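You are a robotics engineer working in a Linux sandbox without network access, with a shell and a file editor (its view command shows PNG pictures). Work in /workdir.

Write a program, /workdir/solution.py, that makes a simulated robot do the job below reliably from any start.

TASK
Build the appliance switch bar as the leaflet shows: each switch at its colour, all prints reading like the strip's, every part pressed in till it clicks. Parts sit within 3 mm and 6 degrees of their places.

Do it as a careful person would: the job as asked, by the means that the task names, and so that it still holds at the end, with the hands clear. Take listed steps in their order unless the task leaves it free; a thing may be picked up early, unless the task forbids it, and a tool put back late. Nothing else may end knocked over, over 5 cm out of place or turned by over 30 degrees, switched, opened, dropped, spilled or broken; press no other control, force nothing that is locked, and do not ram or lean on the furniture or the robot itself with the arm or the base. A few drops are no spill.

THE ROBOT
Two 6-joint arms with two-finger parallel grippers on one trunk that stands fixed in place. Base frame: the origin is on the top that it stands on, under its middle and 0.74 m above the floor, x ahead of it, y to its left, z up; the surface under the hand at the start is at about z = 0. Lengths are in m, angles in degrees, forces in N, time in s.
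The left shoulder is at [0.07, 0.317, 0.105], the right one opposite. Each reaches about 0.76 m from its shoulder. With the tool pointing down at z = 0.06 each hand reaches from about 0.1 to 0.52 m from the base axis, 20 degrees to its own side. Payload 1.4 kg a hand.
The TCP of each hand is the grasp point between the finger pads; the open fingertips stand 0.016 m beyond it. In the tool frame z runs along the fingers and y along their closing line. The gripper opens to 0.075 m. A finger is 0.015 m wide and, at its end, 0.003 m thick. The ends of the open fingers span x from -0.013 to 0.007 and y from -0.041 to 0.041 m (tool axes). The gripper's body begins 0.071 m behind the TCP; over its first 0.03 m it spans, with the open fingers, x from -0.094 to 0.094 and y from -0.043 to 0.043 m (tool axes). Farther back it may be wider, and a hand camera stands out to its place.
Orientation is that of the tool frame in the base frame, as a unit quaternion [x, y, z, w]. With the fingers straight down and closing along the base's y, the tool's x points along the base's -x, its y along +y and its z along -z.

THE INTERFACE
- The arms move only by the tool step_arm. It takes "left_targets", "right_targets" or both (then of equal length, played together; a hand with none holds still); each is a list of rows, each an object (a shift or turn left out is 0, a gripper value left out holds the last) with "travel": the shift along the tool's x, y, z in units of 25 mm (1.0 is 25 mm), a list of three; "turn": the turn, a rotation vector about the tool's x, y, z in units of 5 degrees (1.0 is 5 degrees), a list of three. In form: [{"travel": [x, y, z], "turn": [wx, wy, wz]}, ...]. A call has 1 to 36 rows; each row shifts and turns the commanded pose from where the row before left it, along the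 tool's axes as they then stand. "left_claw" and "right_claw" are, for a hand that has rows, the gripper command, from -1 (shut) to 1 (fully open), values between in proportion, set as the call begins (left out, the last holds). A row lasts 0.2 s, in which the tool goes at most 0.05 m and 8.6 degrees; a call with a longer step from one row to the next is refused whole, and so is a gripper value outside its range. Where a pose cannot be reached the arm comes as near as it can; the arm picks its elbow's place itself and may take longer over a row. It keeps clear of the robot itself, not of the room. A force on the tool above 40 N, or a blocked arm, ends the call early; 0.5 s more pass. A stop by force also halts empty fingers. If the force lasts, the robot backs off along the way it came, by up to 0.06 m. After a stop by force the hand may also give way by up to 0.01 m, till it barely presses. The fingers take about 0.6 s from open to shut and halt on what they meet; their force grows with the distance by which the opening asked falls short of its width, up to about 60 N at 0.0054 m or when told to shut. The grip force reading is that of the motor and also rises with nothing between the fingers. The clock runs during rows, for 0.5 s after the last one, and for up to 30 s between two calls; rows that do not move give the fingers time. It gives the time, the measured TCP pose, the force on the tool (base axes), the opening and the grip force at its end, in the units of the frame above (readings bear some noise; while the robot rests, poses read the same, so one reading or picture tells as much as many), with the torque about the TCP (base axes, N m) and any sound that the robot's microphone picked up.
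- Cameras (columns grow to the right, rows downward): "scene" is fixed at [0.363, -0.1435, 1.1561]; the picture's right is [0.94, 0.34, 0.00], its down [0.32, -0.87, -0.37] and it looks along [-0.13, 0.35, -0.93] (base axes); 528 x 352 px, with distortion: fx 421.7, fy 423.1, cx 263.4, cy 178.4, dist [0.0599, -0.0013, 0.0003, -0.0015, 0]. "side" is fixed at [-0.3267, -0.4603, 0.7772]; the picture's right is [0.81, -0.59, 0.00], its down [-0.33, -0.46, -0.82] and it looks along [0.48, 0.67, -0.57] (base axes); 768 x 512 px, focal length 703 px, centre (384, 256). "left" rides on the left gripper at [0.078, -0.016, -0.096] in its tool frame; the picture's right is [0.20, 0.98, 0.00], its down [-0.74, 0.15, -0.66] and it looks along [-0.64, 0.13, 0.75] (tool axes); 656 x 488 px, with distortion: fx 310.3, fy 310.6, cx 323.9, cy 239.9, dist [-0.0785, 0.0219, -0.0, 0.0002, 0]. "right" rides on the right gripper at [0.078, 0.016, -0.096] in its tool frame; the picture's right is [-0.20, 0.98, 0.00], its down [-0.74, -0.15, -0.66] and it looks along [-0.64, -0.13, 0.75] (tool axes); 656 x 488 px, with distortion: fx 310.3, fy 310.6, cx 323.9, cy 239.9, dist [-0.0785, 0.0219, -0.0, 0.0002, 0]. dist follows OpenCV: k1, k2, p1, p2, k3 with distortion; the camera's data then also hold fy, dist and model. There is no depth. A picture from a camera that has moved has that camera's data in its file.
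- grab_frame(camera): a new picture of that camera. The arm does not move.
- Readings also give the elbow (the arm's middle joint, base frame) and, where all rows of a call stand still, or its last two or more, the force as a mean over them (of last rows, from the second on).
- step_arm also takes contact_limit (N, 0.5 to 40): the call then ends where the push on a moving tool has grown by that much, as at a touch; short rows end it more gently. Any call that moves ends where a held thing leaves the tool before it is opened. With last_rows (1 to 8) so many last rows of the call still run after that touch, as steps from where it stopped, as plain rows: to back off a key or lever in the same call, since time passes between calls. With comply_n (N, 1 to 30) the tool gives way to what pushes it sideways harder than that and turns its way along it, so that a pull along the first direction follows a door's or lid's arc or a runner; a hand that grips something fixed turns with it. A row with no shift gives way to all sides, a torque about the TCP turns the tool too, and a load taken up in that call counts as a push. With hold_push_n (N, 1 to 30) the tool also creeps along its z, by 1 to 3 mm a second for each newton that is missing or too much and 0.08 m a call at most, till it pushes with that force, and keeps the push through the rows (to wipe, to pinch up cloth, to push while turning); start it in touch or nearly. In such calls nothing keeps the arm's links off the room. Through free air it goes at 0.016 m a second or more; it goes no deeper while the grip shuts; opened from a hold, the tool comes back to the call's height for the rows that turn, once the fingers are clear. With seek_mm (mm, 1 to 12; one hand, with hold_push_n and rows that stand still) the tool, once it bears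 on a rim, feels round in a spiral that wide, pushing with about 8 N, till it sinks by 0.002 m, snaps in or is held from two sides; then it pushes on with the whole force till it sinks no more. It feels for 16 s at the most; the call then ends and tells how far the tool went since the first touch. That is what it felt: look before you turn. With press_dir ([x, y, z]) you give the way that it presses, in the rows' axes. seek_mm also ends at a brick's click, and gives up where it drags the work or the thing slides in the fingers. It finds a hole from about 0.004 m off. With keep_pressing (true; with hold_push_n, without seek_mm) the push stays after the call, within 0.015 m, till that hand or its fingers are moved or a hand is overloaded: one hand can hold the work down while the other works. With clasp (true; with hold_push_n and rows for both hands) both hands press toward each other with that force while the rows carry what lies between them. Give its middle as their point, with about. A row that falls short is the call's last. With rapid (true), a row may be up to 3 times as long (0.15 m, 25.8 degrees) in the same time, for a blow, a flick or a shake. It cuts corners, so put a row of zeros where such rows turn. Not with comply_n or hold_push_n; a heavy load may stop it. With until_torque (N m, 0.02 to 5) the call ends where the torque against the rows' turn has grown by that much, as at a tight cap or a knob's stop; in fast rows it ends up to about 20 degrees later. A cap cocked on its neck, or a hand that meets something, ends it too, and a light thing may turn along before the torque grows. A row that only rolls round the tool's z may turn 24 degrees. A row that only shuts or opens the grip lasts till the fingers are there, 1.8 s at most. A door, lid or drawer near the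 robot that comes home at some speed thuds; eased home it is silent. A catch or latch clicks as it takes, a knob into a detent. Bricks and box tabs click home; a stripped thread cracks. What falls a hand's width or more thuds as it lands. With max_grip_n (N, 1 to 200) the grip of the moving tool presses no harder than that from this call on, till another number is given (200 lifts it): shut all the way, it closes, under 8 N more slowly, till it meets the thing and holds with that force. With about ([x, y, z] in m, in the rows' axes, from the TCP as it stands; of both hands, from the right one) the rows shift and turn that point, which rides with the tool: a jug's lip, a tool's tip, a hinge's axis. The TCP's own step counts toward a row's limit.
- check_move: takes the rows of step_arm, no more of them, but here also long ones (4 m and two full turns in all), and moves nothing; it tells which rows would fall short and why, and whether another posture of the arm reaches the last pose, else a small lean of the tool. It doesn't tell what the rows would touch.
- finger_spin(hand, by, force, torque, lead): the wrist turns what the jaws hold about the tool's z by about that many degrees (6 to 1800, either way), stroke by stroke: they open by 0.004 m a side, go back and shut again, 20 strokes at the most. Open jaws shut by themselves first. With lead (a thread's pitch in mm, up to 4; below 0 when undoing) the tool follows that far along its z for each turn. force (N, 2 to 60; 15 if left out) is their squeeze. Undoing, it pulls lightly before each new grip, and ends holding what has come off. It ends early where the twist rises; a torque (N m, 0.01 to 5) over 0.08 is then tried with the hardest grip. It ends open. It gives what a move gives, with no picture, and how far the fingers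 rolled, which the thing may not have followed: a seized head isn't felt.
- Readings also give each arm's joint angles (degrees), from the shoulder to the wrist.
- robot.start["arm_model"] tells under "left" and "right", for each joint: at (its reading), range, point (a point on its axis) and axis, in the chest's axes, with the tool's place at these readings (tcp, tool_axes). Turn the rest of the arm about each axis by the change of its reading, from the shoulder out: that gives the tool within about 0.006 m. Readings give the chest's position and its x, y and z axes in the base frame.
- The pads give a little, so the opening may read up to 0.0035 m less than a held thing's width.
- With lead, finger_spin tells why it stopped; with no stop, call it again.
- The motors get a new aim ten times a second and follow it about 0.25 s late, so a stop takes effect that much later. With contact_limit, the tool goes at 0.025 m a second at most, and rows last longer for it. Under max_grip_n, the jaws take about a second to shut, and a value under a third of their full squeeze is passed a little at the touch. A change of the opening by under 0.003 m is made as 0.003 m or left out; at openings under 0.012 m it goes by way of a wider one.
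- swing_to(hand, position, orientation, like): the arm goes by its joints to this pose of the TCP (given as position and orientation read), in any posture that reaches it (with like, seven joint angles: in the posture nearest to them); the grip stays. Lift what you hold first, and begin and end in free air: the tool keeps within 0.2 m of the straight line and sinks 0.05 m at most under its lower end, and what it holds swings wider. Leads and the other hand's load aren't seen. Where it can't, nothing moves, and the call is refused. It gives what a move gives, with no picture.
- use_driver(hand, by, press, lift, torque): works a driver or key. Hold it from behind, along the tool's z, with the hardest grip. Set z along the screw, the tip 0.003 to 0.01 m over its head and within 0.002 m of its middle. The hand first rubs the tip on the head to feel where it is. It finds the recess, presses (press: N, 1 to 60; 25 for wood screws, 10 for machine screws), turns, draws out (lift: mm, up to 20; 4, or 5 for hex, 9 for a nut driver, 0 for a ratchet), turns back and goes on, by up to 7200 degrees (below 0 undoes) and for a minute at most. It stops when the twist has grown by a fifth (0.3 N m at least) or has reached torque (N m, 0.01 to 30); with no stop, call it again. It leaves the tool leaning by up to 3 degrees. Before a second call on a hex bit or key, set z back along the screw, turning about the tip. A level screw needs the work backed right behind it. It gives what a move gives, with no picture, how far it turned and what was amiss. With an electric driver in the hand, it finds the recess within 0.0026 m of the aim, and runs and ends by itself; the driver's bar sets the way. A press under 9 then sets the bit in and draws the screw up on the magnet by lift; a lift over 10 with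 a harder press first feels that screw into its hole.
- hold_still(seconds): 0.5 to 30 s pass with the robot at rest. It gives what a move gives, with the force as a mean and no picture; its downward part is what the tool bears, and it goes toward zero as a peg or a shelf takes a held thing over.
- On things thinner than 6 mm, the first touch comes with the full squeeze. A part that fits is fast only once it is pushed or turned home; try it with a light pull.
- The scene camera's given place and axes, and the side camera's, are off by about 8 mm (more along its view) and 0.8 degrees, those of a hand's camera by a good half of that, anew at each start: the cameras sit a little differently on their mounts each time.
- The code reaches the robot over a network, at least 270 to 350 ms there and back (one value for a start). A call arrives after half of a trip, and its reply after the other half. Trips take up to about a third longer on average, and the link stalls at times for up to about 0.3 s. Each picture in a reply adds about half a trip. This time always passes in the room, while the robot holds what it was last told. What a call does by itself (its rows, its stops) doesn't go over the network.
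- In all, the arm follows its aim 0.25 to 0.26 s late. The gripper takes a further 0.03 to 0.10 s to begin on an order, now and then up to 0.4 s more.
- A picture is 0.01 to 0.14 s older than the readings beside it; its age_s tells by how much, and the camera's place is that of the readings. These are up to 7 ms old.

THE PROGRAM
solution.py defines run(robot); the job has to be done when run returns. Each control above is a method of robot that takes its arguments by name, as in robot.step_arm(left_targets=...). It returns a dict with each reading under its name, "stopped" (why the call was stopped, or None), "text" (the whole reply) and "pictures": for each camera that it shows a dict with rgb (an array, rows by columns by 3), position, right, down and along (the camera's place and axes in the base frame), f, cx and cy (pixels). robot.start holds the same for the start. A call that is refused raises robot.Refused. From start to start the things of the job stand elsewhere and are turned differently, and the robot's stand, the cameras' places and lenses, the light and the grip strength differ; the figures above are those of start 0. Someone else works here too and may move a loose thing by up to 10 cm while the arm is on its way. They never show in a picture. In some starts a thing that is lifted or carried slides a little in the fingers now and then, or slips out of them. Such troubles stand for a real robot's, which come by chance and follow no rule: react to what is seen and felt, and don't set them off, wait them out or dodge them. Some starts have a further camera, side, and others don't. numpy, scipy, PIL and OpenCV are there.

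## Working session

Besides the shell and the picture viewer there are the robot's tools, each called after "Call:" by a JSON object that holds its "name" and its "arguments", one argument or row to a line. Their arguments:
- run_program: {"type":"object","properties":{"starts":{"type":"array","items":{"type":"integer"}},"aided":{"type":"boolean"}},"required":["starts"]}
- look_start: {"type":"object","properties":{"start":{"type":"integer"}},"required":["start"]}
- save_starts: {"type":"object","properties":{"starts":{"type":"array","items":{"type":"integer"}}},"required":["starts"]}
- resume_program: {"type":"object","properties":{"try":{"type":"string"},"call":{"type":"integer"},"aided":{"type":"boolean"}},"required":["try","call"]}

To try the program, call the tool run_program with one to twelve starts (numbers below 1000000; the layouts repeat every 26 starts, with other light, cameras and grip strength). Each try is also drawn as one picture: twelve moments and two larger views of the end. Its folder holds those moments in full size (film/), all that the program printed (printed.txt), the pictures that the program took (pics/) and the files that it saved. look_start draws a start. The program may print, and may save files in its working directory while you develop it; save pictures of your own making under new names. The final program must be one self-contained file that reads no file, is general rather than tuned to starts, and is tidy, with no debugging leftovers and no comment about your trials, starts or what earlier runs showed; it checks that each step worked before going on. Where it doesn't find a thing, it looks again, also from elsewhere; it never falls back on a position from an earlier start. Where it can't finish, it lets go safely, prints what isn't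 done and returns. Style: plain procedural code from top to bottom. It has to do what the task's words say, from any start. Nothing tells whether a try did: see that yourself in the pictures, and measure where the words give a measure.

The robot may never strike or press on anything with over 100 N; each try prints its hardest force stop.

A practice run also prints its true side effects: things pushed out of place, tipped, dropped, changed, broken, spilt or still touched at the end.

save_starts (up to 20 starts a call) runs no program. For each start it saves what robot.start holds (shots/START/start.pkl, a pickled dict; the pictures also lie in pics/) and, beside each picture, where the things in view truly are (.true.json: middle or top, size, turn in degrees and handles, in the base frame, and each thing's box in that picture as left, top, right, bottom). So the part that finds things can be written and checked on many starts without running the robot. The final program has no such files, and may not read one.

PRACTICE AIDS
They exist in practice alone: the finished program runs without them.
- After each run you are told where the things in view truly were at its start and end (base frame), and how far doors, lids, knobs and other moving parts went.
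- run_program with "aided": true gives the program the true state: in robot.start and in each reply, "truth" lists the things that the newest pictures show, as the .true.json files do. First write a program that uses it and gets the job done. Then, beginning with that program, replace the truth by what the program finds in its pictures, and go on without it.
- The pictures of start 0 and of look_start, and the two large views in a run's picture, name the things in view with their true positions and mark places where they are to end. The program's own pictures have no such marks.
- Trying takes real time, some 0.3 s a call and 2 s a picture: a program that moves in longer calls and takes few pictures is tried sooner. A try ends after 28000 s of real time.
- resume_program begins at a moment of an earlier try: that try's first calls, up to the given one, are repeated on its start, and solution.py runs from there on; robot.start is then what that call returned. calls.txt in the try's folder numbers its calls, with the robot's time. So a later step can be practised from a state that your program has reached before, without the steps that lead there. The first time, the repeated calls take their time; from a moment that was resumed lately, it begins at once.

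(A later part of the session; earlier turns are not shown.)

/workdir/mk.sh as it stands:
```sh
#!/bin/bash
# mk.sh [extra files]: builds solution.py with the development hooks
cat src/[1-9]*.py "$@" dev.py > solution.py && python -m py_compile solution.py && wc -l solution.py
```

```bash
cd /workdir; cat src/6_handling* src/7_job*; cat dev.py
```

```text
# ---------------------------------------------------------------- picking up and setting down

def is_empty(hand):
    return hand.width < max(hand.grasp.width - 9, 3)


def check_hold(hand, leeway=(0.4, 0.3, 0.4, 0.4, 0.5, 0.4)):
    """Looks how the part sits in the fingers, where it may have slid."""
    part, view = hand.held, look(hand)
    if is_empty(hand):
        raise Trouble("the part has left the fingers")
    shape, screens, pads = SHAPES[part.kind], screens_for(view, part), view.tool @ shift(0, 0, 10)
    steady = align(view, shape, part.pose, pads, leeway, screens)
    slid = fit(view, shape, part.pose, pads, (3, 0.8, 3, 1.5, 6, 1.5), screens, 0.72)
    result = slid if slid.score > steady.score + 0.1 else steady
    dbg('  hold %.2f %.2f' % (steady.score, slid.score), 'n', result.count, 'w %.1f' % hand.width, untwist(inv(part.pose) @ result.pose))
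    if result.score < (0.2 if part.kind == "grommet" else 0.45):
        raise Trouble("the part is not seen in the fingers")
    part.pose = result.pose
    if part.kind in MODULES:
        read_module(view, part, screens)
    hand.grip = inv(view.tool) @ part.pose
    hand.grip[1, 3] *= part.kind != "grommet"
    return view


def look_again(hand, part):
    """A close look before touching a part. Gives the view, or None if what it shows calls for a new plan."""
    before, kind, view = part.pose, part.kind, look(hand)
    there = refit(view, part, 0.35)
    dbg('  refit', there, '%.2f' % part.score, part.kind, untwist(inv(before) @ part.pose))
    if there is not None:
        there = reconsider(view, part, part.score * there) or there
    if there is False:
        forget(part)
    notice(view, part)
    if there is None:
        raise Trouble("the part is out of sight")
    change = untwist(inv(before) @ part.pose)
    return view if there and part.kind == kind and norm(change[:3]) < 7 and norm(change[3:]) < 12 else None


def pick_up(hand, part, grasp):
    call_on(hand)
    approach(hand, part.pose @ grasp.tool, grasp.opening)
    view = look_again(hand, part)
    if view is None:
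        return
    tool = part.pose @ grasp.tool @ view.bias
    glide(hand, tool)
    dbg('  arrive', tool_at(hand, hand.q)[:3, 3] - tool[:3, 3], 'dq', hand.q - hand.aim, 'q', hand.q.round(), 'gap', clearance(hand, hand.q[None], faces(surroundings(hand, part)), hand.width), job.reading[hand.name + '_contact_force'])
    if settle(hand, tool, 1.2) > 3:
        raise Trouble("the fingers did not get round the part")
    set_fingers(hand, 0, max_grip_n=40 if part.kind == "grommet" else 55)
    dbg('  grip', tool_at(hand, hand.q)[:3, 3] - tool[:3, 3], 'w %.1f' % hand.width, 'of', grasp.width, job.reading[hand.name + '_grasp_force'])
    hand.held, hand.grasp, hand.source, hand.misfits, part.misses = part, grasp, tool @ inv(view.bias), 0, 0
    hand.grip = inv(tool_at(hand, hand.q) @ inv(view.bias)) @ part.pose
    hand.grip = shift(0, -(hand.grip @ grasp.tool)[1, 3], 0) @ hand.grip
    glide(hand, raised(tool, 18))
    check_hold(hand, (1.2, 0.7, 1.2, 1, 1, 1))


def let_go(hand, width):
    """Opens the fingers and backs off."""
    hand.held.pose = tool_at(hand, hand.q) @ hand.grip
    hand.held = None
    set_fingers(hand, width)
    glide(hand, hover_over(tool_at(hand, hand.q)))


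def set_down(hand, pose):
    part = hand.held
    approach(hand, pose @ inv(hand.grip))
    view = check_hold(hand)
    notice(view)
    if distance(faces(surroundings(hand)), carry(pose, SHAPES[part.kind].skin)).min() < -3:
        raise Trouble("the place is taken")
    pose = min((pose, pose @ turn("z", 180)), key=lambda each: norm(each - part.pose))
    tool = pose @ inv(hand.grip) @ view.bias
    glide(hand, tool)
    dbg('  down', tool_at(hand, hand.q)[:3, 3] - tool[:3, 3], job.reading[hand.name + '_contact_force'])
    if settle(hand, tool, 3) > 7:
        raise Trouble("the part did not get to its place")
    let_go(hand, hand.grasp.opening)


def put_back(hand):
    lowest = carry(hand.source, load_points(hand))[:, 2].min()
    set_down(hand, raised(hand.source @ hand.grip, max(0, -lowest)))


def shove(part):
    """Slides a part that the fingers can't get round along the bench, and looks where it has got to."""
    hand, tool, move = choose_shove(part)
    dbg('SHOVE', part.kind, part.pose[:3, 3], hand.name, move)
    call_on(hand)
    approach(hand, tool, 0)
    before, view = part.pose, look_again(hand, part)
    if view is not None:
        tool = shift(*(part.pose - before)[:2, 3], 0) @ tool @ view.bias
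        glide(hand, tool)
        if settle(hand, tool, 1.5) > 4:
            raise Trouble("the fingers did not get behind the part")
        part.pose, part.misses = shift(*move * 40 / norm(move)) @ part.pose, 0
        glide(hand, shift(*move) @ tool, 0.15)
        glide(hand, shift(*0.9 * move) @ hover_over(tool))
        set_fingers(hand, 75)
        look_again(hand, part)


# ---------------------------------------------------------------- fitting

def count_fitted():
    return sum(part.fitted for part in job.parts)


def has_clicked():
    return job.clicks > count_fitted()


def line_up(hand, pose, tip):
    """Brings the held part to a pose, by pictures that show both it and the bar."""
    reach = 120 if hand.held.kind in FRAMES else 0 if hand.held.kind == "grommet" else 19
    for attempt in range(5):
        view = look(hand) if hand.held.kind == "grommet" else check_hold(hand)
        tool = pose @ inv(hand.grip) @ view.bias
        error = untwist(inv(pose @ shift(*tip)) @ hand.held.pose @ shift(*tip))
        dbg('  line', np.round(error, 1).tolist(), view.placed)
        if abs(error[5]) > 90 and reach:
            raise Trouble("the print runs the other way")
        if attempt == 4 or view.placed and max(norm(error[:2]), abs(error[2]) / 3, abs(np.radians(error[5])) * reach) < 0.7:
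            return view
        if norm(error[:3]) > 3 or norm(error[3:5]) > 2:
            glide(hand, tool)
            settle(hand, tool, 0.7)
        else:
            nudge(hand, carry(hand.grip, tip), -pose[:3, :3] @ error[:3] * (1, 1, 0.5), error[5] * (reach > 0))


def push_till_click(hand, most):
    """Pushes down on what the hand touches, harder and harder till one more part has clicked, and eases off."""
    anchor(hand)
    start = tool_at(hand, hand.aim)
    for depth in range(5, 55, 5):
        if has_clicked() or job.reading[hand.name + "_contact_force"][2] > most:
            break
        glide(hand, raised(start, -depth))
        dbg('   push', depth, 'f %.1f' % job.reading[hand.name + "_contact_force"][2], 'moved', tool_at(hand, hand.q)[:3, 3] - start[:3, 3])
    glide(hand, start, 0.15, lead=0)


def feel_for_opening(hand):
    down = -tool_at(hand, hand.q)[2, :3]
    step(hand, [np.eye(4)] * 3, hold_push_n=6, seek_mm=4, press_dir=down.tolist())
    hand.anchored = False


def lower(hand, seat, depth, feel):
    """Lowers the lined-up part into its seat. Where it stands on a rim it is not forced but lifted again."""
    start, read = tool_at(hand, hand.aim), tool_at(hand, hand.q)
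    level = read[2, 3] - (hand.held.pose[2, 3] - seat[2, 3])
    for height in (depth - 10, -1) if depth > 15 else (-1,):
        glide(hand, raised(start, level + height - read[2, 3]), 0.15)
        blocked = level + height + (5.5 if hand.held.kind == "grommet" else 4)
        dbg('   enter', height, 'reached %.1f' % (tool_at(hand, hand.q)[2, 3] - level), (tool_at(hand, hand.q) - read)[:2, 3], job.reading[hand.name + '_contact_force'])
        if feel and tool_at(hand, hand.q)[2, 3] > blocked:
            feel_for_opening(hand)
            dbg('   SEEK reached %.1f' % (tool_at(hand, hand.q)[2, 3] - level), (tool_at(hand, hand.q) - read)[:2, 3], job.reading[hand.name + '_contact_force'])
            start = raised(tool_at(hand, hand.q), start[2, 3] - tool_at(hand, hand.q)[2, 3])
        if tool_at(hand, hand.q)[2, 3] > blocked and not has_clicked():
            dbg('   BLOCKED')
            glide(hand, start)
            return False
    return True


def insert(hand, seat):
    """Puts the held part into its seat, pushes it and lets go."""
    part = hand.held
    depth = {"grommet": STEM + 2, "grid": 7, "plate": 13}.get(part.kind, BODY)
    approach(hand, seat @ inv(hand.grip))
    if part.kind == "grommet":
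        check_hold(hand, (1, 0.5, 1, 1, 3, 1))
    hand.misfits += 1
    for attempt in range(3):
        aside = job.random.normal(0, 0.8 if part.kind == "grommet" else 0.3, 2) * (attempt > 0)
        line_up(hand, shift(*aside, depth + 3) @ seat, (0, 0, -depth * (part.kind not in FRAMES)))
        if lower(hand, seat, depth, part.kind in FRAMES or part.kind in MODULES and attempt == 2):
            push_till_click(hand, 19)
            dbg('  FITTED', part.kind, job.clicks, 'of', count_fitted() + 1)
            return let_go(hand, hand.grasp.width + 5)
    raise Trouble("the part did not go in")


def is_in_seat(hand, part, seat):
    view = look(hand)
    result = fit(view, SHAPES[part.kind], seat, seat, (2, 2, 4, 3, 3, 3), screens_for(view, part))
    error = untwist(inv(seat) @ result.pose)
    dbg('  SEATED', part.kind, job.clicks, '%.2f' % result.score, error)
    return result.score > (0.3 if part.kind == "grommet" else 0.5) and norm(error[:2]) < 3 and error[2] < 5 and norm(error[3:5]) < 10


def press(part, seat, along):
    """Presses a part that is in its seat with the fingertips, on either side of any opening or rocker."""
    top, width = {"grommet": (CAP, 0), "grid": (GRID_THICK, 41), "plate": (PLATE_THICK, 46)}.get(part.kind, (FLANGE, 30.5))
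    spin, tilt = lattice(np.arange(0, 360, 180 if width else 15), (0, -10, 10, -20, 20)).T
    for _, hand, tool in touches(seat @ shift(along, 0, top + 1.5), turn("z", spin) @ turn("y", tilt), width, part)[:1]:
        dbg('PRESS', part.kind, along)
        call_on(hand)
        approach(hand, tool, width)
        tool = tool @ look(hand).bias
        glide(hand, raised(tool, 4))
        settle(hand, raised(tool, 4), 1)
        glide(hand, raised(tool, -1))
        push_till_click(hand, 25)
        rise(hand)


def rise(hand):
    """Gets a hand that is near the work clear of it."""
    tool = tool_at(hand, hand.q)
    if tool[2, 3] < 90:
        goals = [goal for goal in (hover_over(tool), raised(tool, 35)) if slack(joints_for(hand, goal)) > -3]
        if goals:
            glide(hand, goals[0])
        else:
            follow(hand, [hand.q - (0, 7, 0, 0, 0, 0)], 0.5)


# ---------------------------------------------------------------- the job

def next_part(seats):
    """The handiest loose part for one of the open seats, and that seat's index."""
    held = [hand.held for hand in job.hands.values() if hand.held is not None]
    pairs = [(norm(part.pose[:3, 3] - seat[:3, 3]) + 250 * part.failures - 500 * (part.pose[2, 2] > 0.9) + 800 * (part.kind != kind), k, part)
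             for part in held or job.parts if not part.fitted for k, (kind, seat) in enumerate(seats)
             if part.kind == kind or part.kind == "module" and kind in MODULES]
    if pairs:
        return min(pairs, key=lambda pair: pair[0])[1:]
    return (0, held[0]) if held else None


def find_part(seats):
    """Like next_part, but looks round while a part is missing, and doubts first the unsure colours and then all."""
    kind = seats[0][0]

    def nothing_to_seek():
        return next_part(seats) is not None or kind in MODULES and sum(part.kind in MODULES for part in job.parts) >= len(SLOTS)

    for doubted in (LEGIBLE - 1, LEGIBLE, 0):
        explore(nothing_to_seek, fallen=kind)
        if next_part(seats) is not None:
            break
        for part in job.parts:
            if part.kind in MODULES and not part.fitted and part.evidence <= doubted:
                part.kind, part.evidence = "module", LEGIBLE - 1
    return next_part(seats)


def recover(hand):
    """After trouble: rises clear and, if the part has left the fingers, looks for it."""
    for _ in range(3):
        try:
            set_fingers(hand, 0 if hand.held else hand.width)
            place = tool_at(hand, hand.q)[:3, 3]
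            if hand.held is None or not is_empty(hand):
                return rise(hand)
            forget(hand.held)
            hand.held, kind, count = None, hand.held.kind, len(job.parts)
            rise(hand)
            set_fingers(hand, 75)
            notice(look(hand))
            return any(explore(lambda: len(job.parts) > count, around, kind) for around in (place, None))
        except Trouble as trouble:
            dbg('TROUBLE in recovery', trouble)
            continue


def take(part, plan):
    """Picks the part up or, where that keeps failing, moves it to where it is easier."""
    hand, grasp = choose_grasp(part, plan)
    part.misses += 1
    if part.misses > (1 if hand is None else 4) and part.kind not in FRAMES and (hand is None or part.misses % 2):
        shove(part)
    elif hand is None:
        dbg('NOGRASP', part.kind, part.pose[:3, 3], part.failures)
        part.failures += 1
    else:
        dbg('PICK', part.kind, 'at', part.pose[:3, 3], hand.name, 'cost', grasp.cost, 'from', -grasp.tool[:3, 2], 'x', grasp.tool[:3, 0])
        pick_up(hand, part, grasp)


def bring(hand, plan, kind):
    """Brings the held part to its seat, or else to where it can be taken better."""
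    part = hand.held
    place = choose_place(hand, plan, part.kind == kind and (kind not in MODULES or part.evidence == LEGIBLE) and hand.misfits < 2)
    if place is None:
        dbg('PUT BACK')
        part.failures += 1
        return put_back(hand)
    pose = plan.poses[place]
    dbg('PLACE', part.kind, pose[:3, 3], pose[2, :3], plan.is_seat[place], part.evidence)
    if not plan.is_seat[place]:
        return set_down(hand, pose)
    insert(hand, pose)
    if not has_clicked() and is_in_seat(hand, part, pose):
        for along in (0, 70, -70) if part.kind in FRAMES else (0, 0):
            if not has_clicked():
                press(part, pose, along)
    if not has_clicked():
        raise Trouble("the part did not click")
    part.pose, part.fitted = pose, True
    job.clicks = count_fitted()


def fill(seats):
    """Fits a part to each of the seats, given as (kind, pose), and takes those off the list."""
    for _ in range(20 + 20 * len(seats)):
        part = None
        try:
            found = find_part(seats)
            if found is None:
                break
            index, part = found
            kind, seat = seats[index]
            plan = make_plan(part, seat)
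            if all(hand.held is None for hand in job.hands.values()):
                take(part, plan)
            for hand in job.hands.values():
                if hand.held is part:
                    bring(hand, plan, kind)
        except Trouble as trouble:
            dbg('TROUBLE', trouble)
            if part is not None:
                part.failures += 1
            for hand in job.hands.values():
                if hand.held is not None or np.abs(hand.q - hand.aside).max() > 5:
                    recover(hand)
        if part is not None and part.fitted:
            del seats[index]
        elif part is not None and part.failures > 6 and all(hand.held is None for hand in job.hands.values()):
            forget(part)
        if not seats:
            return
    raise Trouble("no %s could be fitted" % seats[0][0])


def switch_slots():
    """The slot of each colour, as the strip shows."""
    hand = job.hands["left"]
    for x in (-60, 60, 0, -90, 90, None):
        votes = np.array([[seen.count(colour) for seen in job.strip] for colour in COLOURS])
        slots = votes.argmax(1)
        if len(set(slots)) == len(COLOURS) and (votes.max(1) > 2 * (votes.sum(1) - votes.max(1)) + 1).all():
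            return slots
        if x is not None and reach_any(hand, job.random.permutation(viewpoints(hand, (x, -42, 18), (170, 210))[:30])):
            look(hand)
    raise Trouble("the strip could not be read")


def leave():
    """Sets down whatever is still held and takes the hands clear."""
    for hand in job.hands.values():
        for _ in range(4):
            try:
                if hand.held is not None:
                    put_back(hand)
                if np.abs(hand.q - hand.aside).max() > 5:
                    rise(hand)
                    travel(hand, hand.aside, 75)
            except Trouble:
                recover(hand)


def run(robot):
    to_do = ["grommets", "grid frame", "switches", "fuses", "face plate"]
    try:
        get_ready(robot)
        explore(lambda: len(job.parts) >= 12)
        slots, top = switch_slots(), BOX_TOP + 8.8
        dbg(slots, [''.join(v[0] for v in votes) for votes in job.strip]); _parts()
        for seats in ([("grommet", shift(x, 0, FLOOR)) for x in (-60, 60)],
                      [("grid", shift(0, 0, BOX_TOP + 0.6))],
                      [(colour, shift(SLOTS[slot], 0, top)) for colour, slot in zip(COLOURS, slots)],
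                      [("fuse", shift(x, 0, top)) for x in np.delete(SLOTS, slots)],
                      [("plate", shift(0, 0, top))]):
            fill(seats)
            del to_do[0]
    except Trouble as trouble:
        print("Not done, as %s: %s." % (trouble, ", ".join(to_do)))
    leave()


# ==== development hooks (not part of the final program)
import pickle as _pk, time as _tm, traceback as _tb, copy as _cp, atexit as _ax
np.set_printoptions(suppress=True, linewidth=200, precision=1)
_SEEN = set(); _LOG = []; _TXT = open('dev.txt', 'w'); _N = [0]
def dbg(*a):
    print('[%d %.0fs v%d]' % (_N[0], job.reading['time'] if job.reading else 0, len(_LOG) - 1), *a, file=_TXT, flush=True)
class _Spy:
    def __init__(s, r): s._r = r; s.start = r.start; s.Refused = r.Refused
    def __getattr__(s, k):
        def f(**kw):
            _N[0] += 1; r = getattr(s._r, k)(**kw)
            if k in ('grab_frame', 'check_move') and (k not in _SEEN or r.get('heard')): _SEEN.add(k); dbg('  KEYS', k, r.get('heard'), list(r))
            if k == 'grab_frame': s.pic = r['pictures'][kw['camera']]; s.truth = r.get('truth')
            elif k == 'check_move': pass
            else:
                known = ('time', 'left_', 'right_', 'chest', 'left joints', 'right joints')
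                extra = [l for l in r['text'].split('\n') if l and not l.startswith(known)]
                if extra or r['stopped']: dbg('  REPLY', k, r['stopped'], '|', extra, [x for x in r if not x.startswith(known) and x not in ('text', 'stopped', 'pictures')])
            return r
        return f
_look = look
def look(hand):
    v = _look(hand); p = dict(job.robot.pic); p['rgb'] = cv2.imencode('.png', p['rgb'])[1]
    _LOG.append(dict(pic=p, tool=v.tool, camera=v.camera, placed=v.placed, doubt=v.doubt, screens=v.screens, hand=_cp.copy(hand), hands={k: _cp.copy(h) for k, h in job.hands.items()},
                     parts=[_cp.copy(x) for x in job.parts], held=[x is hand.held for x in job.parts], call=_N[0], bias=v.bias, clicks=job.clicks, strip=_cp.deepcopy(job.strip), truth=job.robot.truth))
    dbg('look', hand.name, 'at', v.tool[:3, 3], 'q', hand.q.round(), 'placed' if v.placed else 'doubt %s' % v.doubt, 'bias', untwist(v.bias))
    return v
def _parts():
    for p in job.parts: dbg('   part', p.kind, p.pose[:3, 3], 'z', p.pose[:3, 2], 'y', p.pose[:3, 1], 'score %.2f' % p.score, 'ev %d' % p.evidence, 'FITTED' if p.fitted else '')
_run = run
def run(robot):
    t = _tm.time()
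    try: _run(_Spy(robot))
    except Exception:
        dbg(_tb.format_exc()); print(_tb.format_exc()[-500:])
    finally:
        _parts(); dbg('real time %.0f cpu %.0f mem %d' % (_tm.time() - t, _tm.process_time(), __import__('resource').getrusage(0).ru_maxrss // 1000)); _pk.dump(_LOG, open('views.pkl', 'wb'))
```

```bash
cd /workdir; ./mk.sh; cat sm.py; cat fn.sh; cat c1.py; cat c2.py; cat x12.py
```

```text
1897 solution.py
# sm.py RUN : one line of events a start
import sys,glob,re,collections
for d in sorted(sum((glob.glob(f'runs/{a}*') for a in sys.argv[1:]),[])):
    out=[];last=None;n=0
    for l in open(d+'/dev.txt'):
        m=re.match(r'\[(\d+) (\d+)s v(-?\d+)\] *(.*)',l)
        if not m:
            if 'Error' in l: out.append(l.strip())
            continue
        t=m[4];e=None
        if t.startswith('TROUBLE'): e='!'+('slip' if 'left the tool' in t else t[8:].replace('the part ','').replace('the ','')[:22])
        elif t.startswith('FITTED'): e=t.split()[1][:3].upper()+('' if t.split()[2]==t.split()[4] else '?')
        elif t.startswith('DROP'): e='\n   DROP-'+t.split()[1][:3]
        elif t.startswith('RECONS'): e='recons'
        elif t.startswith('FALLEN'): e='fallen'+('?' if 'False' in t else '')
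        elif t.startswith('NOGRASP'): e='nograsp'
        elif t.startswith('PUT BACK'): e='putback'
        elif t.startswith('PRESS'): e='press'
        elif t.startswith('SHOVE'): e='shove'
        elif t.startswith('BLOCKED'): e='b'
        elif t.startswith('SEEK'): e='seek'
        elif t.startswith('refit False'): e='lost'
        elif t.startswith('PICK'): e='.'
        elif 'pop' in t and 'heard' in t: e='POP'
        elif t.startswith('real'): e=' '+t
        if e=='.': out.append('.'); last=None
        elif e and e==last: n+=1; out[-1]=re.sub(r'(x\d+)?(@\d+ )$',r'x%d\2'%n,out[-1])
        elif e: out.append(e+('@'+m[3] if e[0] in '!nlpPs' and e!='PLA' else '')+' '); last=e; n=1
    s=''.join(out); print(d[5:],s if len(s)<1300 else s[:600]+' ... '+s[-250:])
f () 
{ 
    awk -v a=$2 -v b=$3 '{ if (match($0,/ v[0-9]+\]/)) { v=substr($0,RSTART+2,RLENGTH-3)+0; if (v>=a && v<=b) print } }' runs/$1/dev.txt | grep -vE "${4:-look|   part}" | cut -c1-${5:-120}
}

_CH = Record(rnd=None, n={}, on=False)
_follow0, _step0, _travel0 = follow, step, travel
def travel(hand, *a, **k):
    _CH.on = hand.held is not None
    try: return _travel0(hand, *a, **k)
    finally: _CH.on = False
def step(hand, commands, **options):
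    if _CH.on and hand.held is not None and len(commands) > 5 and not options:
        if _CH.rnd is None: _CH.rnd = np.random.default_rng(int(abs(job.hands['left'].stand[0, 3]) * 1000))
        kind = hand.held.kind; group = 'module' if kind in MODULES else kind
        q = unchain(inv(hand.foot) @ np.array(commands)); at = (tool_at(hand, q) @ hand.grip)[:, :3, 3]
        ok = np.arange(len(at)) < len(at) - 4; ok[:2] = False
        if group == 'module': ok &= (np.abs(at[:, 0]) < 180) & (np.abs(at[:, 1]) < 70) | (np.abs(at[:, 0]) < 280) & (at[:, 1] > 70)
        if ok.any() and _CH.n.get(group, 0) < DROPS[group] and _CH.rnd.random() < (0.45 if group == "module" else 1.0):
            _CH.n[group] = _CH.n.get(group, 0) + 1; r = _CH.rnd.choice(np.flatnonzero(ok))
            _step0(hand, commands[:r + 1]); _step0(hand, commands[r:r + 4], **{hand.name + '_claw': 1.0}); _step0(hand, [np.eye(4)] * 5, **{hand.name + '_claw': -1.0})
            hand.anchored = False; dbg('DROP', kind, at[r])
            raise Trouble('left the tool')
    return _step0(hand, commands, **options)
DROPS = dict(module=0, grommet=1, grid=1, plate=0)

_fill0 = fill
def fill(seats):
    if seats[0][0] in MODULES: raise Trouble('stop here')
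    return _fill0(seats)
```

Call:
{"name": "run_program", "arguments": {
  "starts": [78,79,80,81,82,83,84,85,86,87,88,89]
}}

```text
start 78: the program ran to its end; ended at 1325 s after 658 calls; force stops 0; side effects: none; picture: runs/036_start78/film.png
truly, at the start (base frame, m): cable grommet middle [0.185, 0.033, 0.008], turned 79.0 degrees; cable grommet middle [0.432, -0.024, 0.008], turned 90.0 degrees; grid frame middle [0.42, 0.465, 0.017], turned -90.0 degrees; red oven switch module middle [0.191, 0.104, 0.012], turned -147.0 degrees; blue fridge switch module middle [0.323, 0.581, 0.012], turned 138.0 degrees; green washer switch module middle [0.203, 0.317, 0.012], turned 142.0 degrees; yellow hood switch module middle [0.181, 0.491, 0.012], turned 23.0 degrees; fuse module middle [0.257, 0.553, 0.012], turned -120.0 degrees; fuse module middle [0.4, 0.696, 0.012], turned 71.0 degrees; fuse module middle [0.306, -0.003, 0.012], turned 74.0 degrees; fuse module middle [0.442, 0.626, 0.012], turned -115.0 degrees; clip-on face plate middle [0.42, 0.155, 0.017], turned -90.0 degrees; red tap valve middle [0.415, -0.25, 0.035], turned -90.0 degrees; cross handle middle [0.33, -0.265, 0.007], turned -100.0 degrees; blue tap valve middle [0.415, -0.18, 0.035], turned -90.0 degrees; spout bush middle [0.33, -0.175, 0.011], turned -90.0 degrees
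truly, at the end (base frame, m): cable grommet middle [0.285, 0.25, 0.024], turned 138.0 degrees; cable grommet middle [0.285, 0.37, 0.024], turned -136.0 degrees; grid frame middle [0.285, 0.31, 0.053], turned -90.0 degrees; red oven switch module middle [0.285, 0.401, 0.053], turned -90.0 degrees; blue fridge switch module middle [0.285, 0.349, 0.053], turned -90.0 degrees; green washer switch module middle [0.285, 0.297, 0.053], turned -90.0 degrees; yellow hood switch module middle [0.285, 0.245, 0.053], turned -90.0 degrees; fuse module middle [0.285, 0.375, 0.052], turned -90.0 degrees; fuse module middle [0.285, 0.323, 0.052], turned -90.0 degrees; fuse module middle [0.285, 0.219, 0.052], turned -90.0 degrees; fuse module middle [0.285, 0.271, 0.052], turned -90.0 degrees; clip-on face plate middle [0.285, 0.31, 0.062], turned -90.0 degrees; pillar base ring middle [0.245, -0.275, 0.004], turned -90.0 degrees; cross handle middle [0.33, -0.265, 0.007], turned -100.0 degrees; blue index button middle [0.245, -0.2, 0.008], turned -90.0 degrees; spout bush middle [0.33, -0.175, 0.011], turned -90.0 degrees

start 79: the program ran to its end; ended at 1264 s after 631 calls; force stops 0; side effects: none; picture: runs/036_start79/film.png
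truly, at the start (base frame, m): cable grommet middle [0.262, 0.1, 0.008], turned -168.0 degrees; cable grommet middle [0.325, 0.075, 0.008], turned -125.0 degrees; grid frame middle [0.42, 0.465, 0.017], turned -90.0 degrees; red oven switch module middle [0.29, -0.001, 0.012], turned 60.0 degrees; blue fridge switch module middle [0.143, 0.67, 0.012], turned -72.0 degrees; green washer switch module middle [0.252, 0.576, 0.012], turned -7.0 degrees; yellow hood switch module middle [0.449, 0.665, 0.012], turned -102.0 degrees; fuse module middle [0.163, 0.379, 0.012], turned 7.0 degrees; fuse module middle [0.208, 0.509, 0.012], turned 174.0 degrees; fuse module middle [0.106, 0.042, 0.012], turned 71.0 degrees; fuse module middle [0.263, 0.642, 0.012], turned -89.0 degrees; clip-on face plate middle [0.42, 0.155, 0.017], turned -90.0 degrees; red tap valve middle [0.415, -0.25, 0.035], turned -90.0 degrees; cross handle middle [0.33, -0.265, 0.007], turned -100.0 degrees; blue tap valve middle [0.415, -0.18, 0.035], turned -90.0 degrees; spout bush middle [0.33, -0.175, 0.011], turned -90.0 degrees
truly, at the end (base frame, m): cable grommet middle [0.285, 0.25, 0.024], turned -123.0 degrees; cable grommet middle [0.285, 0.37, 0.024], turned -78.0 degrees; grid frame middle [0.285, 0.31, 0.053], turned -90.0 degrees; red oven switch module middle [0.285, 0.401, 0.053], turned -90.0 degrees; blue fridge switch module middle [0.285, 0.349, 0.053], turned -90.0 degrees; green washer switch module middle [0.285, 0.297, 0.053], turned -90.0 degrees; yellow hood switch module middle [0.285, 0.245, 0.053], turned -90.0 degrees; fuse module middle [0.285, 0.323, 0.052], turned -90.0 degrees; fuse module middle [0.285, 0.375, 0.052], turned -90.0 degrees; fuse module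 middle [0.285, 0.219, 0.052], turned -90.0 degrees; fuse module middle [0.285, 0.271, 0.052], turned -90.0 degrees; clip-on face plate middle [0.285, 0.31, 0.062], turned -90.0 degrees; pillar base ring middle [0.245, -0.275, 0.004], turned -90.0 degrees; cross handle middle [0.33, -0.265, 0.007], turned -100.0 degrees; blue index button middle [0.245, -0.2, 0.008], turned -90.0 degrees; spout bush middle [0.33, -0.175, 0.011], turned -90.0 degrees

start 80: the program ran to its end; ended at 1482 s after 712 calls; force stops 0; side effects: none; picture: runs/036_start80/film.png
truly, at the start (base frame, m): cable grommet middle [0.419, -0.044, 0.008], turned 18.0 degrees; cable grommet middle [0.204, 0.244, 0.008], turned -14.0 degrees; grid frame middle [0.42, 0.465, 0.017], turned -90.0 degrees; red oven switch module middle [0.338, 0.13, 0.012], turned 166.0 degrees; blue fridge switch module middle [0.341, 0.672, 0.012], turned 82.0 degrees; green washer switch module middle [0.36, 0.293, 0.012], turned -1.0 degrees; yellow hood switch module middle [0.135, 0.545, 0.012], turned -68.0 degrees; fuse module middle [0.254, 0.635, 0.012], turned 158.0 degrees; fuse module middle [0.268, 0.52, 0.012], turned 73.0 degrees; fuse module middle [0.089, 0.153, 0.012], turned -4.0 degrees; fuse module middle [0.338, 0.562, 0.012], turned -152.0 degrees; clip-on face plate middle [0.42, 0.155, 0.017], turned -90.0 degrees; red tap valve middle [0.415, -0.25, 0.035], turned -90.0 degrees; cross handle middle [0.33, -0.265, 0.007], turned -100.0 degrees; blue tap valve middle [0.415, -0.18, 0.035], turned -90.0 degrees; spout bush middle [0.33, -0.175, 0.011], turned -90.0 degrees
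truly, at the end (base frame, m): cable grommet middle [0.285, 0.37, 0.024], turned 33.0 degrees; cable grommet middle [0.285, 0.25, 0.024], turned -29.0 degrees; grid frame middle [0.285, 0.31, 0.053], turned -90.0 degrees; red oven switch module middle [0.285, 0.401, 0.053], turned -90.0 degrees; blue fridge switch module middle [0.285, 0.349, 0.053], turned -90.0 degrees; green washer switch module middle [0.285, 0.297, 0.053], turned -90.0 degrees; yellow hood switch module middle [0.285, 0.245, 0.053], turned -90.0 degrees; fuse module middle [0.285, 0.271, 0.052], turned -90.0 degrees; fuse module middle [0.285, 0.375, 0.052], turned -90.0 degrees; fuse module middle [0.285, 0.219, 0.052], turned -90.0 degrees; fuse module middle [0.285, 0.323, 0.052], turned -90.0 degrees; clip-on face plate middle [0.285, 0.31, 0.062], turned -90.0 degrees; pillar base ring middle [0.245, -0.275, 0.004], turned -90.0 degrees; cross handle middle [0.33, -0.265, 0.007], turned -100.0 degrees; blue index button middle [0.245, -0.2, 0.008], turned -90.0 degrees; spout bush middle [0.33, -0.175, 0.011], turned -90.0 degrees

start 81: the program ran to its end; ended at 1287 s after 625 calls; force stops 0; side effects: none; picture: runs/036_start81/film.png
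truly, at the start (base frame, m): cable grommet middle [0.18, 0.111, 0.008], turned 8.0 degrees; cable grommet middle [0.254, -0.013, 0.008], turned 10.0 degrees; grid frame middle [0.42, 0.465, 0.017], turned -90.0 degrees; red oven switch module middle [0.291, 0.13, 0.012], turned 80.0 degrees; blue fridge switch module middle [0.051, 0.562, 0.012], turned 119.0 degrees; green washer switch module middle [0.2, 0.336, 0.012], turned -13.0 degrees; yellow hood switch module middle [0.33, 0.751, 0.012], turned -166.0 degrees; fuse module middle [0.175, 0.661, 0.012], turned 168.0 degrees; fuse module middle [0.169, 0.569, 0.012], turned 130.0 degrees; fuse module middle [0.341, 0.033, 0.012], turned -93.0 degrees; fuse module middle [0.342, 0.622, 0.012], turned -158.0 degrees; clip-on face plate middle [0.42, 0.155, 0.017], turned -90.0 degrees; red tap valve middle [0.415, -0.25, 0.035], turned -90.0 degrees; cross handle middle [0.33, -0.265, 0.007], turned -100.0 degrees; blue tap valve middle [0.415, -0.18, 0.035], turned -90.0 degrees; spout bush middle [0.33, -0.175, 0.011], turned -90.0 degrees
truly, at the end (base frame, m): cable grommet middle [0.285, 0.25, 0.024], turned 71.0 degrees; cable grommet middle [0.285, 0.37, 0.024], turned 72.0 degrees; grid frame middle [0.285, 0.31, 0.053], turned -90.0 degrees; red oven switch module middle [0.285, 0.401, 0.053], turned -90.0 degrees; blue fridge switch module middle [0.285, 0.349, 0.053], turned -90.0 degrees; green washer switch module middle [0.285, 0.297, 0.053], turned -90.0 degrees; yellow hood switch module middle [0.285, 0.245, 0.053], turned -90.0 degrees; fuse module middle [0.285, 0.271, 0.052], turned -90.0 degrees; fuse module middle [0.285, 0.375, 0.052], turned -90.0 degrees; fuse module middle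 [0.285, 0.219, 0.052], turned -90.0 degrees; fuse module middle [0.285, 0.323, 0.052], turned -90.0 degrees; clip-on face plate middle [0.285, 0.31, 0.062], turned -90.0 degrees; pillar base ring middle [0.245, -0.275, 0.004], turned -90.0 degrees; cross handle middle [0.33, -0.265, 0.007], turned -100.0 degrees; blue index button middle [0.245, -0.2, 0.008], turned -90.0 degrees; spout bush middle [0.33, -0.175, 0.011], turned -90.0 degrees

start 82: the program ran to its end; ended at 1419 s after 711 calls; force stops 0; side effects: none; picture: runs/036_start82/film.png
truly, at the start (base frame, m): cable grommet middle [0.215, 0.381, 0.008], turned -118.0 degrees; cable grommet middle [0.389, -0.072, 0.008], turned -177.0 degrees; grid frame middle [0.42, 0.465, 0.017], turned -90.0 degrees; red oven switch module middle [0.118, 0.121, 0.012], turned -117.0 degrees; blue fridge switch module middle [0.282, 0.601, 0.012], turned 69.0 degrees; green washer switch module middle [0.231, 0.679, 0.012], turned -75.0 degrees; yellow hood switch module middle [0.25, 0.537, 0.012], turned -83.0 degrees; fuse module middle [0.334, 0.696, 0.012], turned -30.0 degrees; fuse module middle [0.201, 0.284, 0.012], turned 74.0 degrees; fuse module middle [0.26, 0.043, 0.012], turned 173.0 degrees; fuse module middle [0.14, 0.473, 0.012], turned -128.0 degrees; clip-on face plate middle [0.42, 0.155, 0.017], turned -90.0 degrees; red tap valve middle [0.415, -0.25, 0.035], turned -90.0 degrees; cross handle middle [0.33, -0.265, 0.007], turned -100.0 degrees; blue tap valve middle [0.415, -0.18, 0.035], turned -90.0 degrees; spout bush middle [0.33, -0.175, 0.011], turned -90.0 degrees
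truly, at the end (base frame, m): cable grommet middle [0.285, 0.37, 0.024], turned -117.0 degrees; cable grommet middle [0.285, 0.25, 0.024], turned -134.0 degrees; grid frame middle [0.285, 0.31, 0.053], turned -90.0 degrees; red oven switch module middle [0.285, 0.401, 0.053], turned -90.0 degrees; blue fridge switch module middle [0.285, 0.349, 0.053], turned -90.0 degrees; green washer switch module middle [0.285, 0.297, 0.053], turned -90.0 degrees; yellow hood switch module middle [0.285, 0.245, 0.053], turned -90.0 degrees; fuse module middle [0.285, 0.271, 0.052], turned -90.0 degrees; fuse module middle [0.285, 0.375, 0.052], turned -90.0 degrees; fuse module middle [0.285, 0.219, 0.052], turned -90.0 degrees; fuse module middle [0.285, 0.323, 0.052], turned -90.0 degrees; clip-on face plate middle [0.285, 0.31, 0.062], turned -90.0 degrees; pillar base ring middle [0.245, -0.275, 0.004], turned -90.0 degrees; cross handle middle [0.33, -0.265, 0.007], turned -100.0 degrees; blue index button middle [0.245, -0.2, 0.008], turned -90.0 degrees; spout bush middle [0.33, -0.175, 0.011], turned -90.0 degrees

start 83: the program ran to its end; ended at 1407 s after 703 calls; force stops 0; side effects: none; picture: runs/036_start83/film.png
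truly, at the start (base frame, m): cable grommet middle [0.147, 0.09, 0.008], turned -5.0 degrees; cable grommet middle [0.09, -0.164, 0.008], turned -85.0 degrees; grid frame middle [0.42, 0.265, 0.017], turned -90.0 degrees; red oven switch module middle [0.103, 0.022, 0.012], turned -117.0 degrees; blue fridge switch module middle [0.211, 0.454, 0.012], turned 26.0 degrees; green washer switch module middle [0.126, 0.206, 0.012], turned 88.0 degrees; yellow hood switch module middle [0.262, 0.336, 0.012], turned -68.0 degrees; fuse module middle [0.359, 0.142, 0.012], turned -170.0 degrees; fuse module middle [0.333, 0.39, 0.012], turned 63.0 degrees; fuse module middle [0.426, -0.288, 0.012], turned 74.0 degrees; fuse module middle [0.21, 0.193, 0.012], turned -10.0 degrees; clip-on face plate middle [0.42, -0.045, 0.017], turned -90.0 degrees; blue tap valve middle [0.415, -0.38, 0.035], turned -90.0 degrees; spout bush middle [0.33, -0.375, 0.011], turned -90.0 degrees; valve shroud middle [0.255, -0.325, 0.017], turned -90.0 degrees; red tap valve middle [0.415, -0.45, 0.035], turned -90.0 degrees
truly, at the end (base frame, m): cable grommet middle [0.285, 0.05, 0.024], turned 162.0 degrees; cable grommet middle [0.285, 0.17, 0.024], turned 135.0 degrees; grid frame middle [0.285, 0.11, 0.053], turned -90.0 degrees; red oven switch module middle [0.285, 0.201, 0.053], turned -90.0 degrees; blue fridge switch module middle [0.285, 0.149, 0.053], turned -90.0 degrees; green washer switch module middle [0.285, 0.097, 0.053], turned -90.0 degrees; yellow hood switch module middle [0.285, 0.045, 0.053], turned -90.0 degrees; fuse module middle [0.285, 0.123, 0.052], turned -90.0 degrees; fuse module middle [0.285, 0.175, 0.052], turned -90.0 degrees; fuse module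 middle [0.285, 0.071, 0.052], turned -90.0 degrees; fuse module middle [0.285, 0.019, 0.052], turned -90.0 degrees; clip-on face plate middle [0.285, 0.11, 0.062], turned -90.0 degrees; valve shroud middle [0.255, -0.325, 0.017], turned -90.0 degrees; spout bush middle [0.33, -0.375, 0.011], turned -90.0 degrees; blue index button middle [0.245, -0.4, 0.008], turned -90.0 degrees; blue tap valve middle [0.415, -0.38, 0.035], turned -90.0 degrees

start 84: the program ran to its end; ended at 1277 s after 633 calls; force stops 0; side effects: none; picture: runs/036_start84/film.png
truly, at the start (base frame, m): cable grommet middle [0.321, 0.098, 0.008], turned -81.0 degrees; cable grommet middle [0.109, -0.083, 0.008], turned -51.0 degrees; grid frame middle [0.42, 0.465, 0.017], turned -90.0 degrees; red oven switch module middle [0.173, 0.207, 0.012], turned 10.0 degrees; blue fridge switch module middle [0.191, 0.418, 0.012], turned 154.0 degrees; green washer switch module middle [0.36, 0.262, 0.012], turned 179.0 degrees; yellow hood switch module middle [0.156, 0.603, 0.012], turned -175.0 degrees; fuse module middle [0.32, 0.526, 0.012], turned 46.0 degrees; fuse module middle [0.259, 0.605, 0.012], turned -47.0 degrees; fuse module middle [0.179, 0.05, 0.012], turned -88.0 degrees; fuse module middle [0.179, 0.504, 0.012], turned -110.0 degrees; clip-on face plate middle [0.42, 0.155, 0.017], turned -90.0 degrees; red tap valve middle [0.415, -0.25, 0.035], turned -90.0 degrees; cross handle middle [0.33, -0.265, 0.007], turned -100.0 degrees; blue tap valve middle [0.415, -0.18, 0.035], turned -90.0 degrees; spout bush middle [0.33, -0.175, 0.011], turned -90.0 degrees
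truly, at the end (base frame, m): cable grommet middle [0.285, 0.25, 0.024], turned -48.0 degrees; cable grommet middle [0.285, 0.37, 0.024], turned 80.0 degrees; grid frame middle [0.285, 0.31, 0.053], turned -90.0 degrees; red oven switch module middle [0.285, 0.401, 0.053], turned -90.0 degrees; blue fridge switch module middle [0.285, 0.349, 0.053], turned -90.0 degrees; green washer switch module middle [0.285, 0.297, 0.053], turned -90.0 degrees; yellow hood switch module middle [0.285, 0.245, 0.053], turned -90.0 degrees; fuse module middle [0.285, 0.375, 0.052], turned -90.0 degrees; fuse module middle [0.285, 0.271, 0.052], turned -90.0 degrees; fuse module middle [0.285, 0.219, 0.052], turned -90.0 degrees; fuse module middle [0.285, 0.323, 0.052], turned -90.0 degrees; clip-on face plate middle [0.285, 0.31, 0.062], turned -90.0 degrees; pillar base ring middle [0.245, -0.275, 0.004], turned -90.0 degrees; cross handle middle [0.33, -0.265, 0.007], turned -100.0 degrees; blue index button middle [0.245, -0.2, 0.008], turned -90.0 degrees; spout bush middle [0.33, -0.175, 0.011], turned -90.0 degrees

start 85: the program ran to its end; ended at 1166 s after 582 calls; force stops 0; side effects: none; picture: runs/036_start85/film.png
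truly, at the start (base frame, m): cable grommet middle [0.212, 0.182, 0.008], turned 98.0 degrees; cable grommet middle [0.082, 0.097, 0.008], turned -16.0 degrees; grid frame middle [0.42, 0.465, 0.017], turned -90.0 degrees; red oven switch module middle [0.359, -0.028, 0.012], turned -122.0 degrees; blue fridge switch module middle [0.268, 0.696, 0.012], turned -44.0 degrees; green washer switch module middle [0.368, 0.645, 0.012], turned -81.0 degrees; yellow hood switch module middle [0.132, 0.685, 0.012], turned 159.0 degrees; fuse module middle [0.337, 0.533, 0.012], turned 155.0 degrees; fuse module middle [0.188, 0.408, 0.012], turned 46.0 degrees; fuse module middle [0.366, 0.247, 0.012], turned 103.0 degrees; fuse module middle [0.157, 0.578, 0.012], turned 134.0 degrees; clip-on face plate middle [0.42, 0.155, 0.017], turned -90.0 degrees; red tap valve middle [0.415, -0.25, 0.035], turned -90.0 degrees; cross handle middle [0.33, -0.265, 0.007], turned -100.0 degrees; blue tap valve middle [0.415, -0.18, 0.035], turned -90.0 degrees; spout bush middle [0.33, -0.175, 0.011], turned -90.0 degrees
truly, at the end (base frame, m): cable grommet middle [0.285, 0.25, 0.024], turned 100.0 degrees; cable grommet middle [0.285, 0.37, 0.024], turned 15.0 degrees; grid frame middle [0.285, 0.31, 0.053], turned -90.0 degrees; red oven switch module middle [0.285, 0.401, 0.053], turned -90.0 degrees; blue fridge switch module middle [0.285, 0.349, 0.053], turned -90.0 degrees; green washer switch module middle [0.285, 0.297, 0.053], turned -90.0 degrees; yellow hood switch module middle [0.285, 0.245, 0.053], turned -90.0 degrees; fuse module middle [0.285, 0.271, 0.052], turned -90.0 degrees; fuse module middle [0.285, 0.375, 0.052], turned -90.0 degrees; fuse module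 middle [0.285, 0.219, 0.052], turned -90.0 degrees; fuse module middle [0.285, 0.323, 0.052], turned -90.0 degrees; clip-on face plate middle [0.285, 0.31, 0.062], turned -90.0 degrees; pillar base ring middle [0.245, -0.275, 0.004], turned -90.0 degrees; cross handle middle [0.33, -0.265, 0.007], turned -100.0 degrees; blue index button middle [0.245, -0.2, 0.008], turned -90.0 degrees; spout bush middle [0.33, -0.175, 0.011], turned -90.0 degrees

start 86: the program ran to its end; ended at 1443 s after 737 calls; force stops 0; side effects: none; picture: runs/036_start86/film.png
truly, at the start (base frame, m): cable grommet middle [0.183, -0.241, 0.008], turned 28.0 degrees; cable grommet middle [0.196, -0.108, 0.008], turned 169.0 degrees; grid frame middle [0.42, 0.265, 0.017], turned -90.0 degrees; red oven switch module middle [0.155, 0.057, 0.012], turned 167.0 degrees; blue fridge switch module middle [0.286, 0.506, 0.012], turned 109.0 degrees; green washer switch module middle [0.241, 0.381, 0.012], turned -94.0 degrees; yellow hood switch module middle [0.242, 0.303, 0.012], turned -119.0 degrees; fuse module middle [0.202, 0.231, 0.012], turned 29.0 degrees; fuse module middle [0.364, 0.239, 0.012], turned 30.0 degrees; fuse module middle [0.081, -0.105, 0.012], turned 143.0 degrees; fuse module middle [0.228, 0.511, 0.012], turned 5.0 degrees; clip-on face plate middle [0.42, -0.045, 0.017], turned -90.0 degrees; blue tap valve middle [0.415, -0.38, 0.035], turned -90.0 degrees; spout bush middle [0.33, -0.375, 0.011], turned -90.0 degrees; valve shroud middle [0.255, -0.325, 0.017], turned -90.0 degrees; red tap valve middle [0.415, -0.45, 0.035], turned -90.0 degrees
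truly, at the end (base frame, m): cable grommet middle [0.285, 0.17, 0.024], turned 14.0 degrees; cable grommet middle [0.285, 0.05, 0.024], turned -133.0 degrees; grid frame middle [0.285, 0.11, 0.053], turned -90.0 degrees; red oven switch module middle [0.285, 0.201, 0.053], turned -90.0 degrees; blue fridge switch module middle [0.285, 0.149, 0.053], turned -90.0 degrees; green washer switch module middle [0.285, 0.097, 0.053], turned -90.0 degrees; yellow hood switch module middle [0.285, 0.045, 0.053], turned -90.0 degrees; fuse module middle [0.285, 0.175, 0.052], turned -90.0 degrees; fuse module middle [0.285, 0.123, 0.052], turned -90.0 degrees; fuse module middle [0.285, 0.019, 0.052], turned -90.0 degrees; fuse module middle [0.285, 0.071, 0.052], turned -90.0 degrees; clip-on face plate middle [0.285, 0.11, 0.062], turned -90.0 degrees; valve shroud middle [0.255, -0.325, 0.017], turned -90.0 degrees; spout bush middle [0.33, -0.375, 0.011], turned -90.0 degrees; blue index button middle [0.245, -0.4, 0.008], turned -90.0 degrees; blue tap valve middle [0.415, -0.38, 0.035], turned -90.0 degrees

start 87: the program ran to its end; ended at 1620 s after 773 calls; force stops 0; side effects: none; picture: runs/036_start87/film.png
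truly, at the start (base frame, m): cable grommet middle [0.187, 0.005, 0.008], turned -140.0 degrees; cable grommet middle [0.416, -0.024, 0.008], turned -14.0 degrees; grid frame middle [0.42, 0.465, 0.017], turned -90.0 degrees; red oven switch module middle [0.137, 0.09, 0.012], turned 72.0 degrees; blue fridge switch module middle [0.332, 0.513, 0.012], turned 110.0 degrees; green washer switch module middle [0.09, 0.486, 0.012], turned 33.0 degrees; yellow hood switch module middle [0.302, 0.719, 0.012], turned -141.0 degrees; fuse module middle [0.203, 0.276, 0.012], turned -129.0 degrees; fuse module middle [0.277, 0.592, 0.012], turned 167.0 degrees; fuse module middle [0.298, 0.129, 0.012], turned 21.0 degrees; fuse module middle [0.208, 0.47, 0.012], turned 174.0 degrees; clip-on face plate middle [0.42, 0.155, 0.017], turned -90.0 degrees; red tap valve middle [0.415, -0.25, 0.035], turned -90.0 degrees; cross handle middle [0.33, -0.265, 0.007], turned -100.0 degrees; blue tap valve middle [0.415, -0.18, 0.035], turned -90.0 degrees; spout bush middle [0.33, -0.175, 0.011], turned -90.0 degrees
truly, at the end (base frame, m): cable grommet middle [0.285, 0.25, 0.024], turned -79.0 degrees; grid frame middle [0.285, 0.31, 0.053], turned -90.0 degrees; red oven switch module middle [0.285, 0.401, 0.053], turned -90.0 degrees; blue fridge switch module middle [0.285, 0.349, 0.053], turned -90.0 degrees; green washer switch module middle [0.285, 0.297, 0.053], turned -90.0 degrees; yellow hood switch module middle [0.285, 0.245, 0.053], turned -90.0 degrees; fuse module middle [0.285, 0.271, 0.052], turned -90.0 degrees; fuse module middle [0.285, 0.375, 0.052], turned -90.0 degrees; fuse module middle [0.285, 0.219, 0.052], turned -90.0 degrees; fuse module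 middle [0.285, 0.323, 0.052], turned -90.0 degrees; clip-on face plate middle [0.285, 0.31, 0.062], turned -90.0 degrees; pillar base ring middle [0.245, -0.275, 0.004], turned -90.0 degrees; cross handle middle [0.33, -0.265, 0.007], turned -100.0 degrees; blue index button middle [0.245, -0.2, 0.008], turned -90.0 degrees; spout bush middle [0.33, -0.175, 0.011], turned -90.0 degrees; red tap valve middle [0.415, -0.25, 0.035], turned -90.0 degrees

start 88: the program ran to its end; ended at 1885 s after 909 calls; force stops 0; side effects: none; picture: runs/036_start88/film.png
truly, at the start (base frame, m): cable grommet middle [0.28, 0.032, 0.008], turned -111.0 degrees; cable grommet middle [0.196, 0.202, 0.008], turned -129.0 degrees; grid frame middle [0.42, 0.465, 0.017], turned -90.0 degrees; red oven switch module middle [0.267, 0.125, 0.012], turned -75.0 degrees; blue fridge switch module middle [0.357, 0.646, 0.012], turned -50.0 degrees; green washer switch module middle [0.199, 0.494, 0.012], turned -7.0 degrees; yellow hood switch module middle [0.236, 0.636, 0.012], turned -64.0 degrees; fuse module middle [0.357, 0.718, 0.012], turned 165.0 degrees; fuse module middle [0.053, 0.487, 0.012], turned 68.0 degrees; fuse module middle [0.424, -0.086, 0.012], turned -86.0 degrees; fuse module middle [0.131, 0.723, 0.012], turned 24.0 degrees; clip-on face plate middle [0.42, 0.155, 0.017], turned -90.0 degrees; red tap valve middle [0.415, -0.25, 0.035], turned -90.0 degrees; cross handle middle [0.33, -0.265, 0.007], turned -100.0 degrees; blue tap valve middle [0.415, -0.18, 0.035], turned -90.0 degrees; spout bush middle [0.33, -0.175, 0.011], turned -90.0 degrees
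truly, at the end (base frame, m): cable grommet middle [0.285, 0.37, 0.024], turned -19.0 degrees; cable grommet middle [0.285, 0.25, 0.024], turned -113.0 degrees; grid frame middle [0.285, 0.31, 0.053], turned -90.0 degrees; red oven switch module middle [0.285, 0.401, 0.053], turned -91.0 degrees; blue fridge switch module middle [0.285, 0.349, 0.053], turned -90.0 degrees; green washer switch module middle [0.285, 0.297, 0.053], turned -90.0 degrees; yellow hood switch module middle [0.285, 0.245, 0.053], turned -90.0 degrees; fuse module middle [0.285, 0.271, 0.052], turned -90.0 degrees; fuse module middle [0.285, 0.375, 0.052], turned -90.0 degrees; fuse module middle [0.285, 0.219, 0.052], turned -90.0 degrees; fuse module middle [0.285, 0.323, 0.052], turned -90.0 degrees; clip-on face plate middle [0.285, 0.31, 0.062], turned -90.0 degrees; pillar base ring middle [0.245, -0.275, 0.004], turned -90.0 degrees; cross handle middle [0.33, -0.265, 0.007], turned -100.0 degrees; blue index button middle [0.245, -0.2, 0.008], turned -90.0 degrees; spout bush middle [0.33, -0.175, 0.011], turned -90.0 degrees

start 89: the program ran to its end; ended at 1417 s after 705 calls; force stops 0; side effects: none; picture: runs/036_start89/film.png
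truly, at the start (base frame, m): cable grommet middle [0.351, -0.124, 0.008], turned -108.0 degrees; cable grommet middle [0.321, -0.008, 0.008], turned -79.0 degrees; grid frame middle [0.42, 0.465, 0.017], turned -90.0 degrees; red oven switch module middle [0.219, 0.095, 0.012], turned -127.0 degrees; blue fridge switch module middle [0.31, 0.601, 0.012], turned 63.0 degrees; green washer switch module middle [0.365, 0.47, 0.012], turned -128.0 degrees; yellow hood switch module middle [0.036, 0.628, 0.012], turned -68.0 degrees; fuse module middle [0.391, 0.702, 0.012], turned 146.0 degrees; fuse module middle [0.088, 0.546, 0.012], turned -8.0 degrees; fuse module middle [0.203, -0.067, 0.012], turned -92.0 degrees; fuse module middle [0.131, 0.387, 0.012], turned -63.0 degrees; clip-on face plate middle [0.42, 0.155, 0.017], turned -90.0 degrees; red tap valve middle [0.415, -0.25, 0.035], turned -90.0 degrees; cross handle middle [0.33, -0.265, 0.007], turned -100.0 degrees; blue tap valve middle [0.415, -0.18, 0.035], turned -90.0 degrees; spout bush middle [0.33, -0.175, 0.011], turned -90.0 degrees
truly, at the end (base frame, m): cable grommet middle [0.285, 0.37, 0.024], turned 26.0 degrees; cable grommet middle [0.285, 0.25, 0.024], turned -35.0 degrees; grid frame middle [0.285, 0.31, 0.053], turned -90.0 degrees; red oven switch module middle [0.285, 0.401, 0.053], turned -90.0 degrees; blue fridge switch module middle [0.285, 0.349, 0.053], turned -90.0 degrees; green washer switch module middle [0.285, 0.297, 0.053], turned -90.0 degrees; yellow hood switch module middle [0.285, 0.245, 0.053], turned -90.0 degrees; fuse module middle [0.285, 0.323, 0.052], turned -90.0 degrees; fuse module middle [0.285, 0.375, 0.052], turned -90.0 degrees; fuse module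 middle [0.285, 0.219, 0.052], turned -90.0 degrees; fuse module middle [0.285, 0.271, 0.052], turned -90.0 degrees; clip-on face plate middle [0.285, 0.31, 0.062], turned -90.0 degrees; pillar base ring middle [0.245, -0.275, 0.004], turned -90.0 degrees; cross handle middle [0.33, -0.265, 0.007], turned -100.0 degrees; blue index button middle [0.245, -0.2, 0.008], turned -90.0 degrees; spout bush middle [0.33, -0.175, 0.011], turned -90.0 degrees
```

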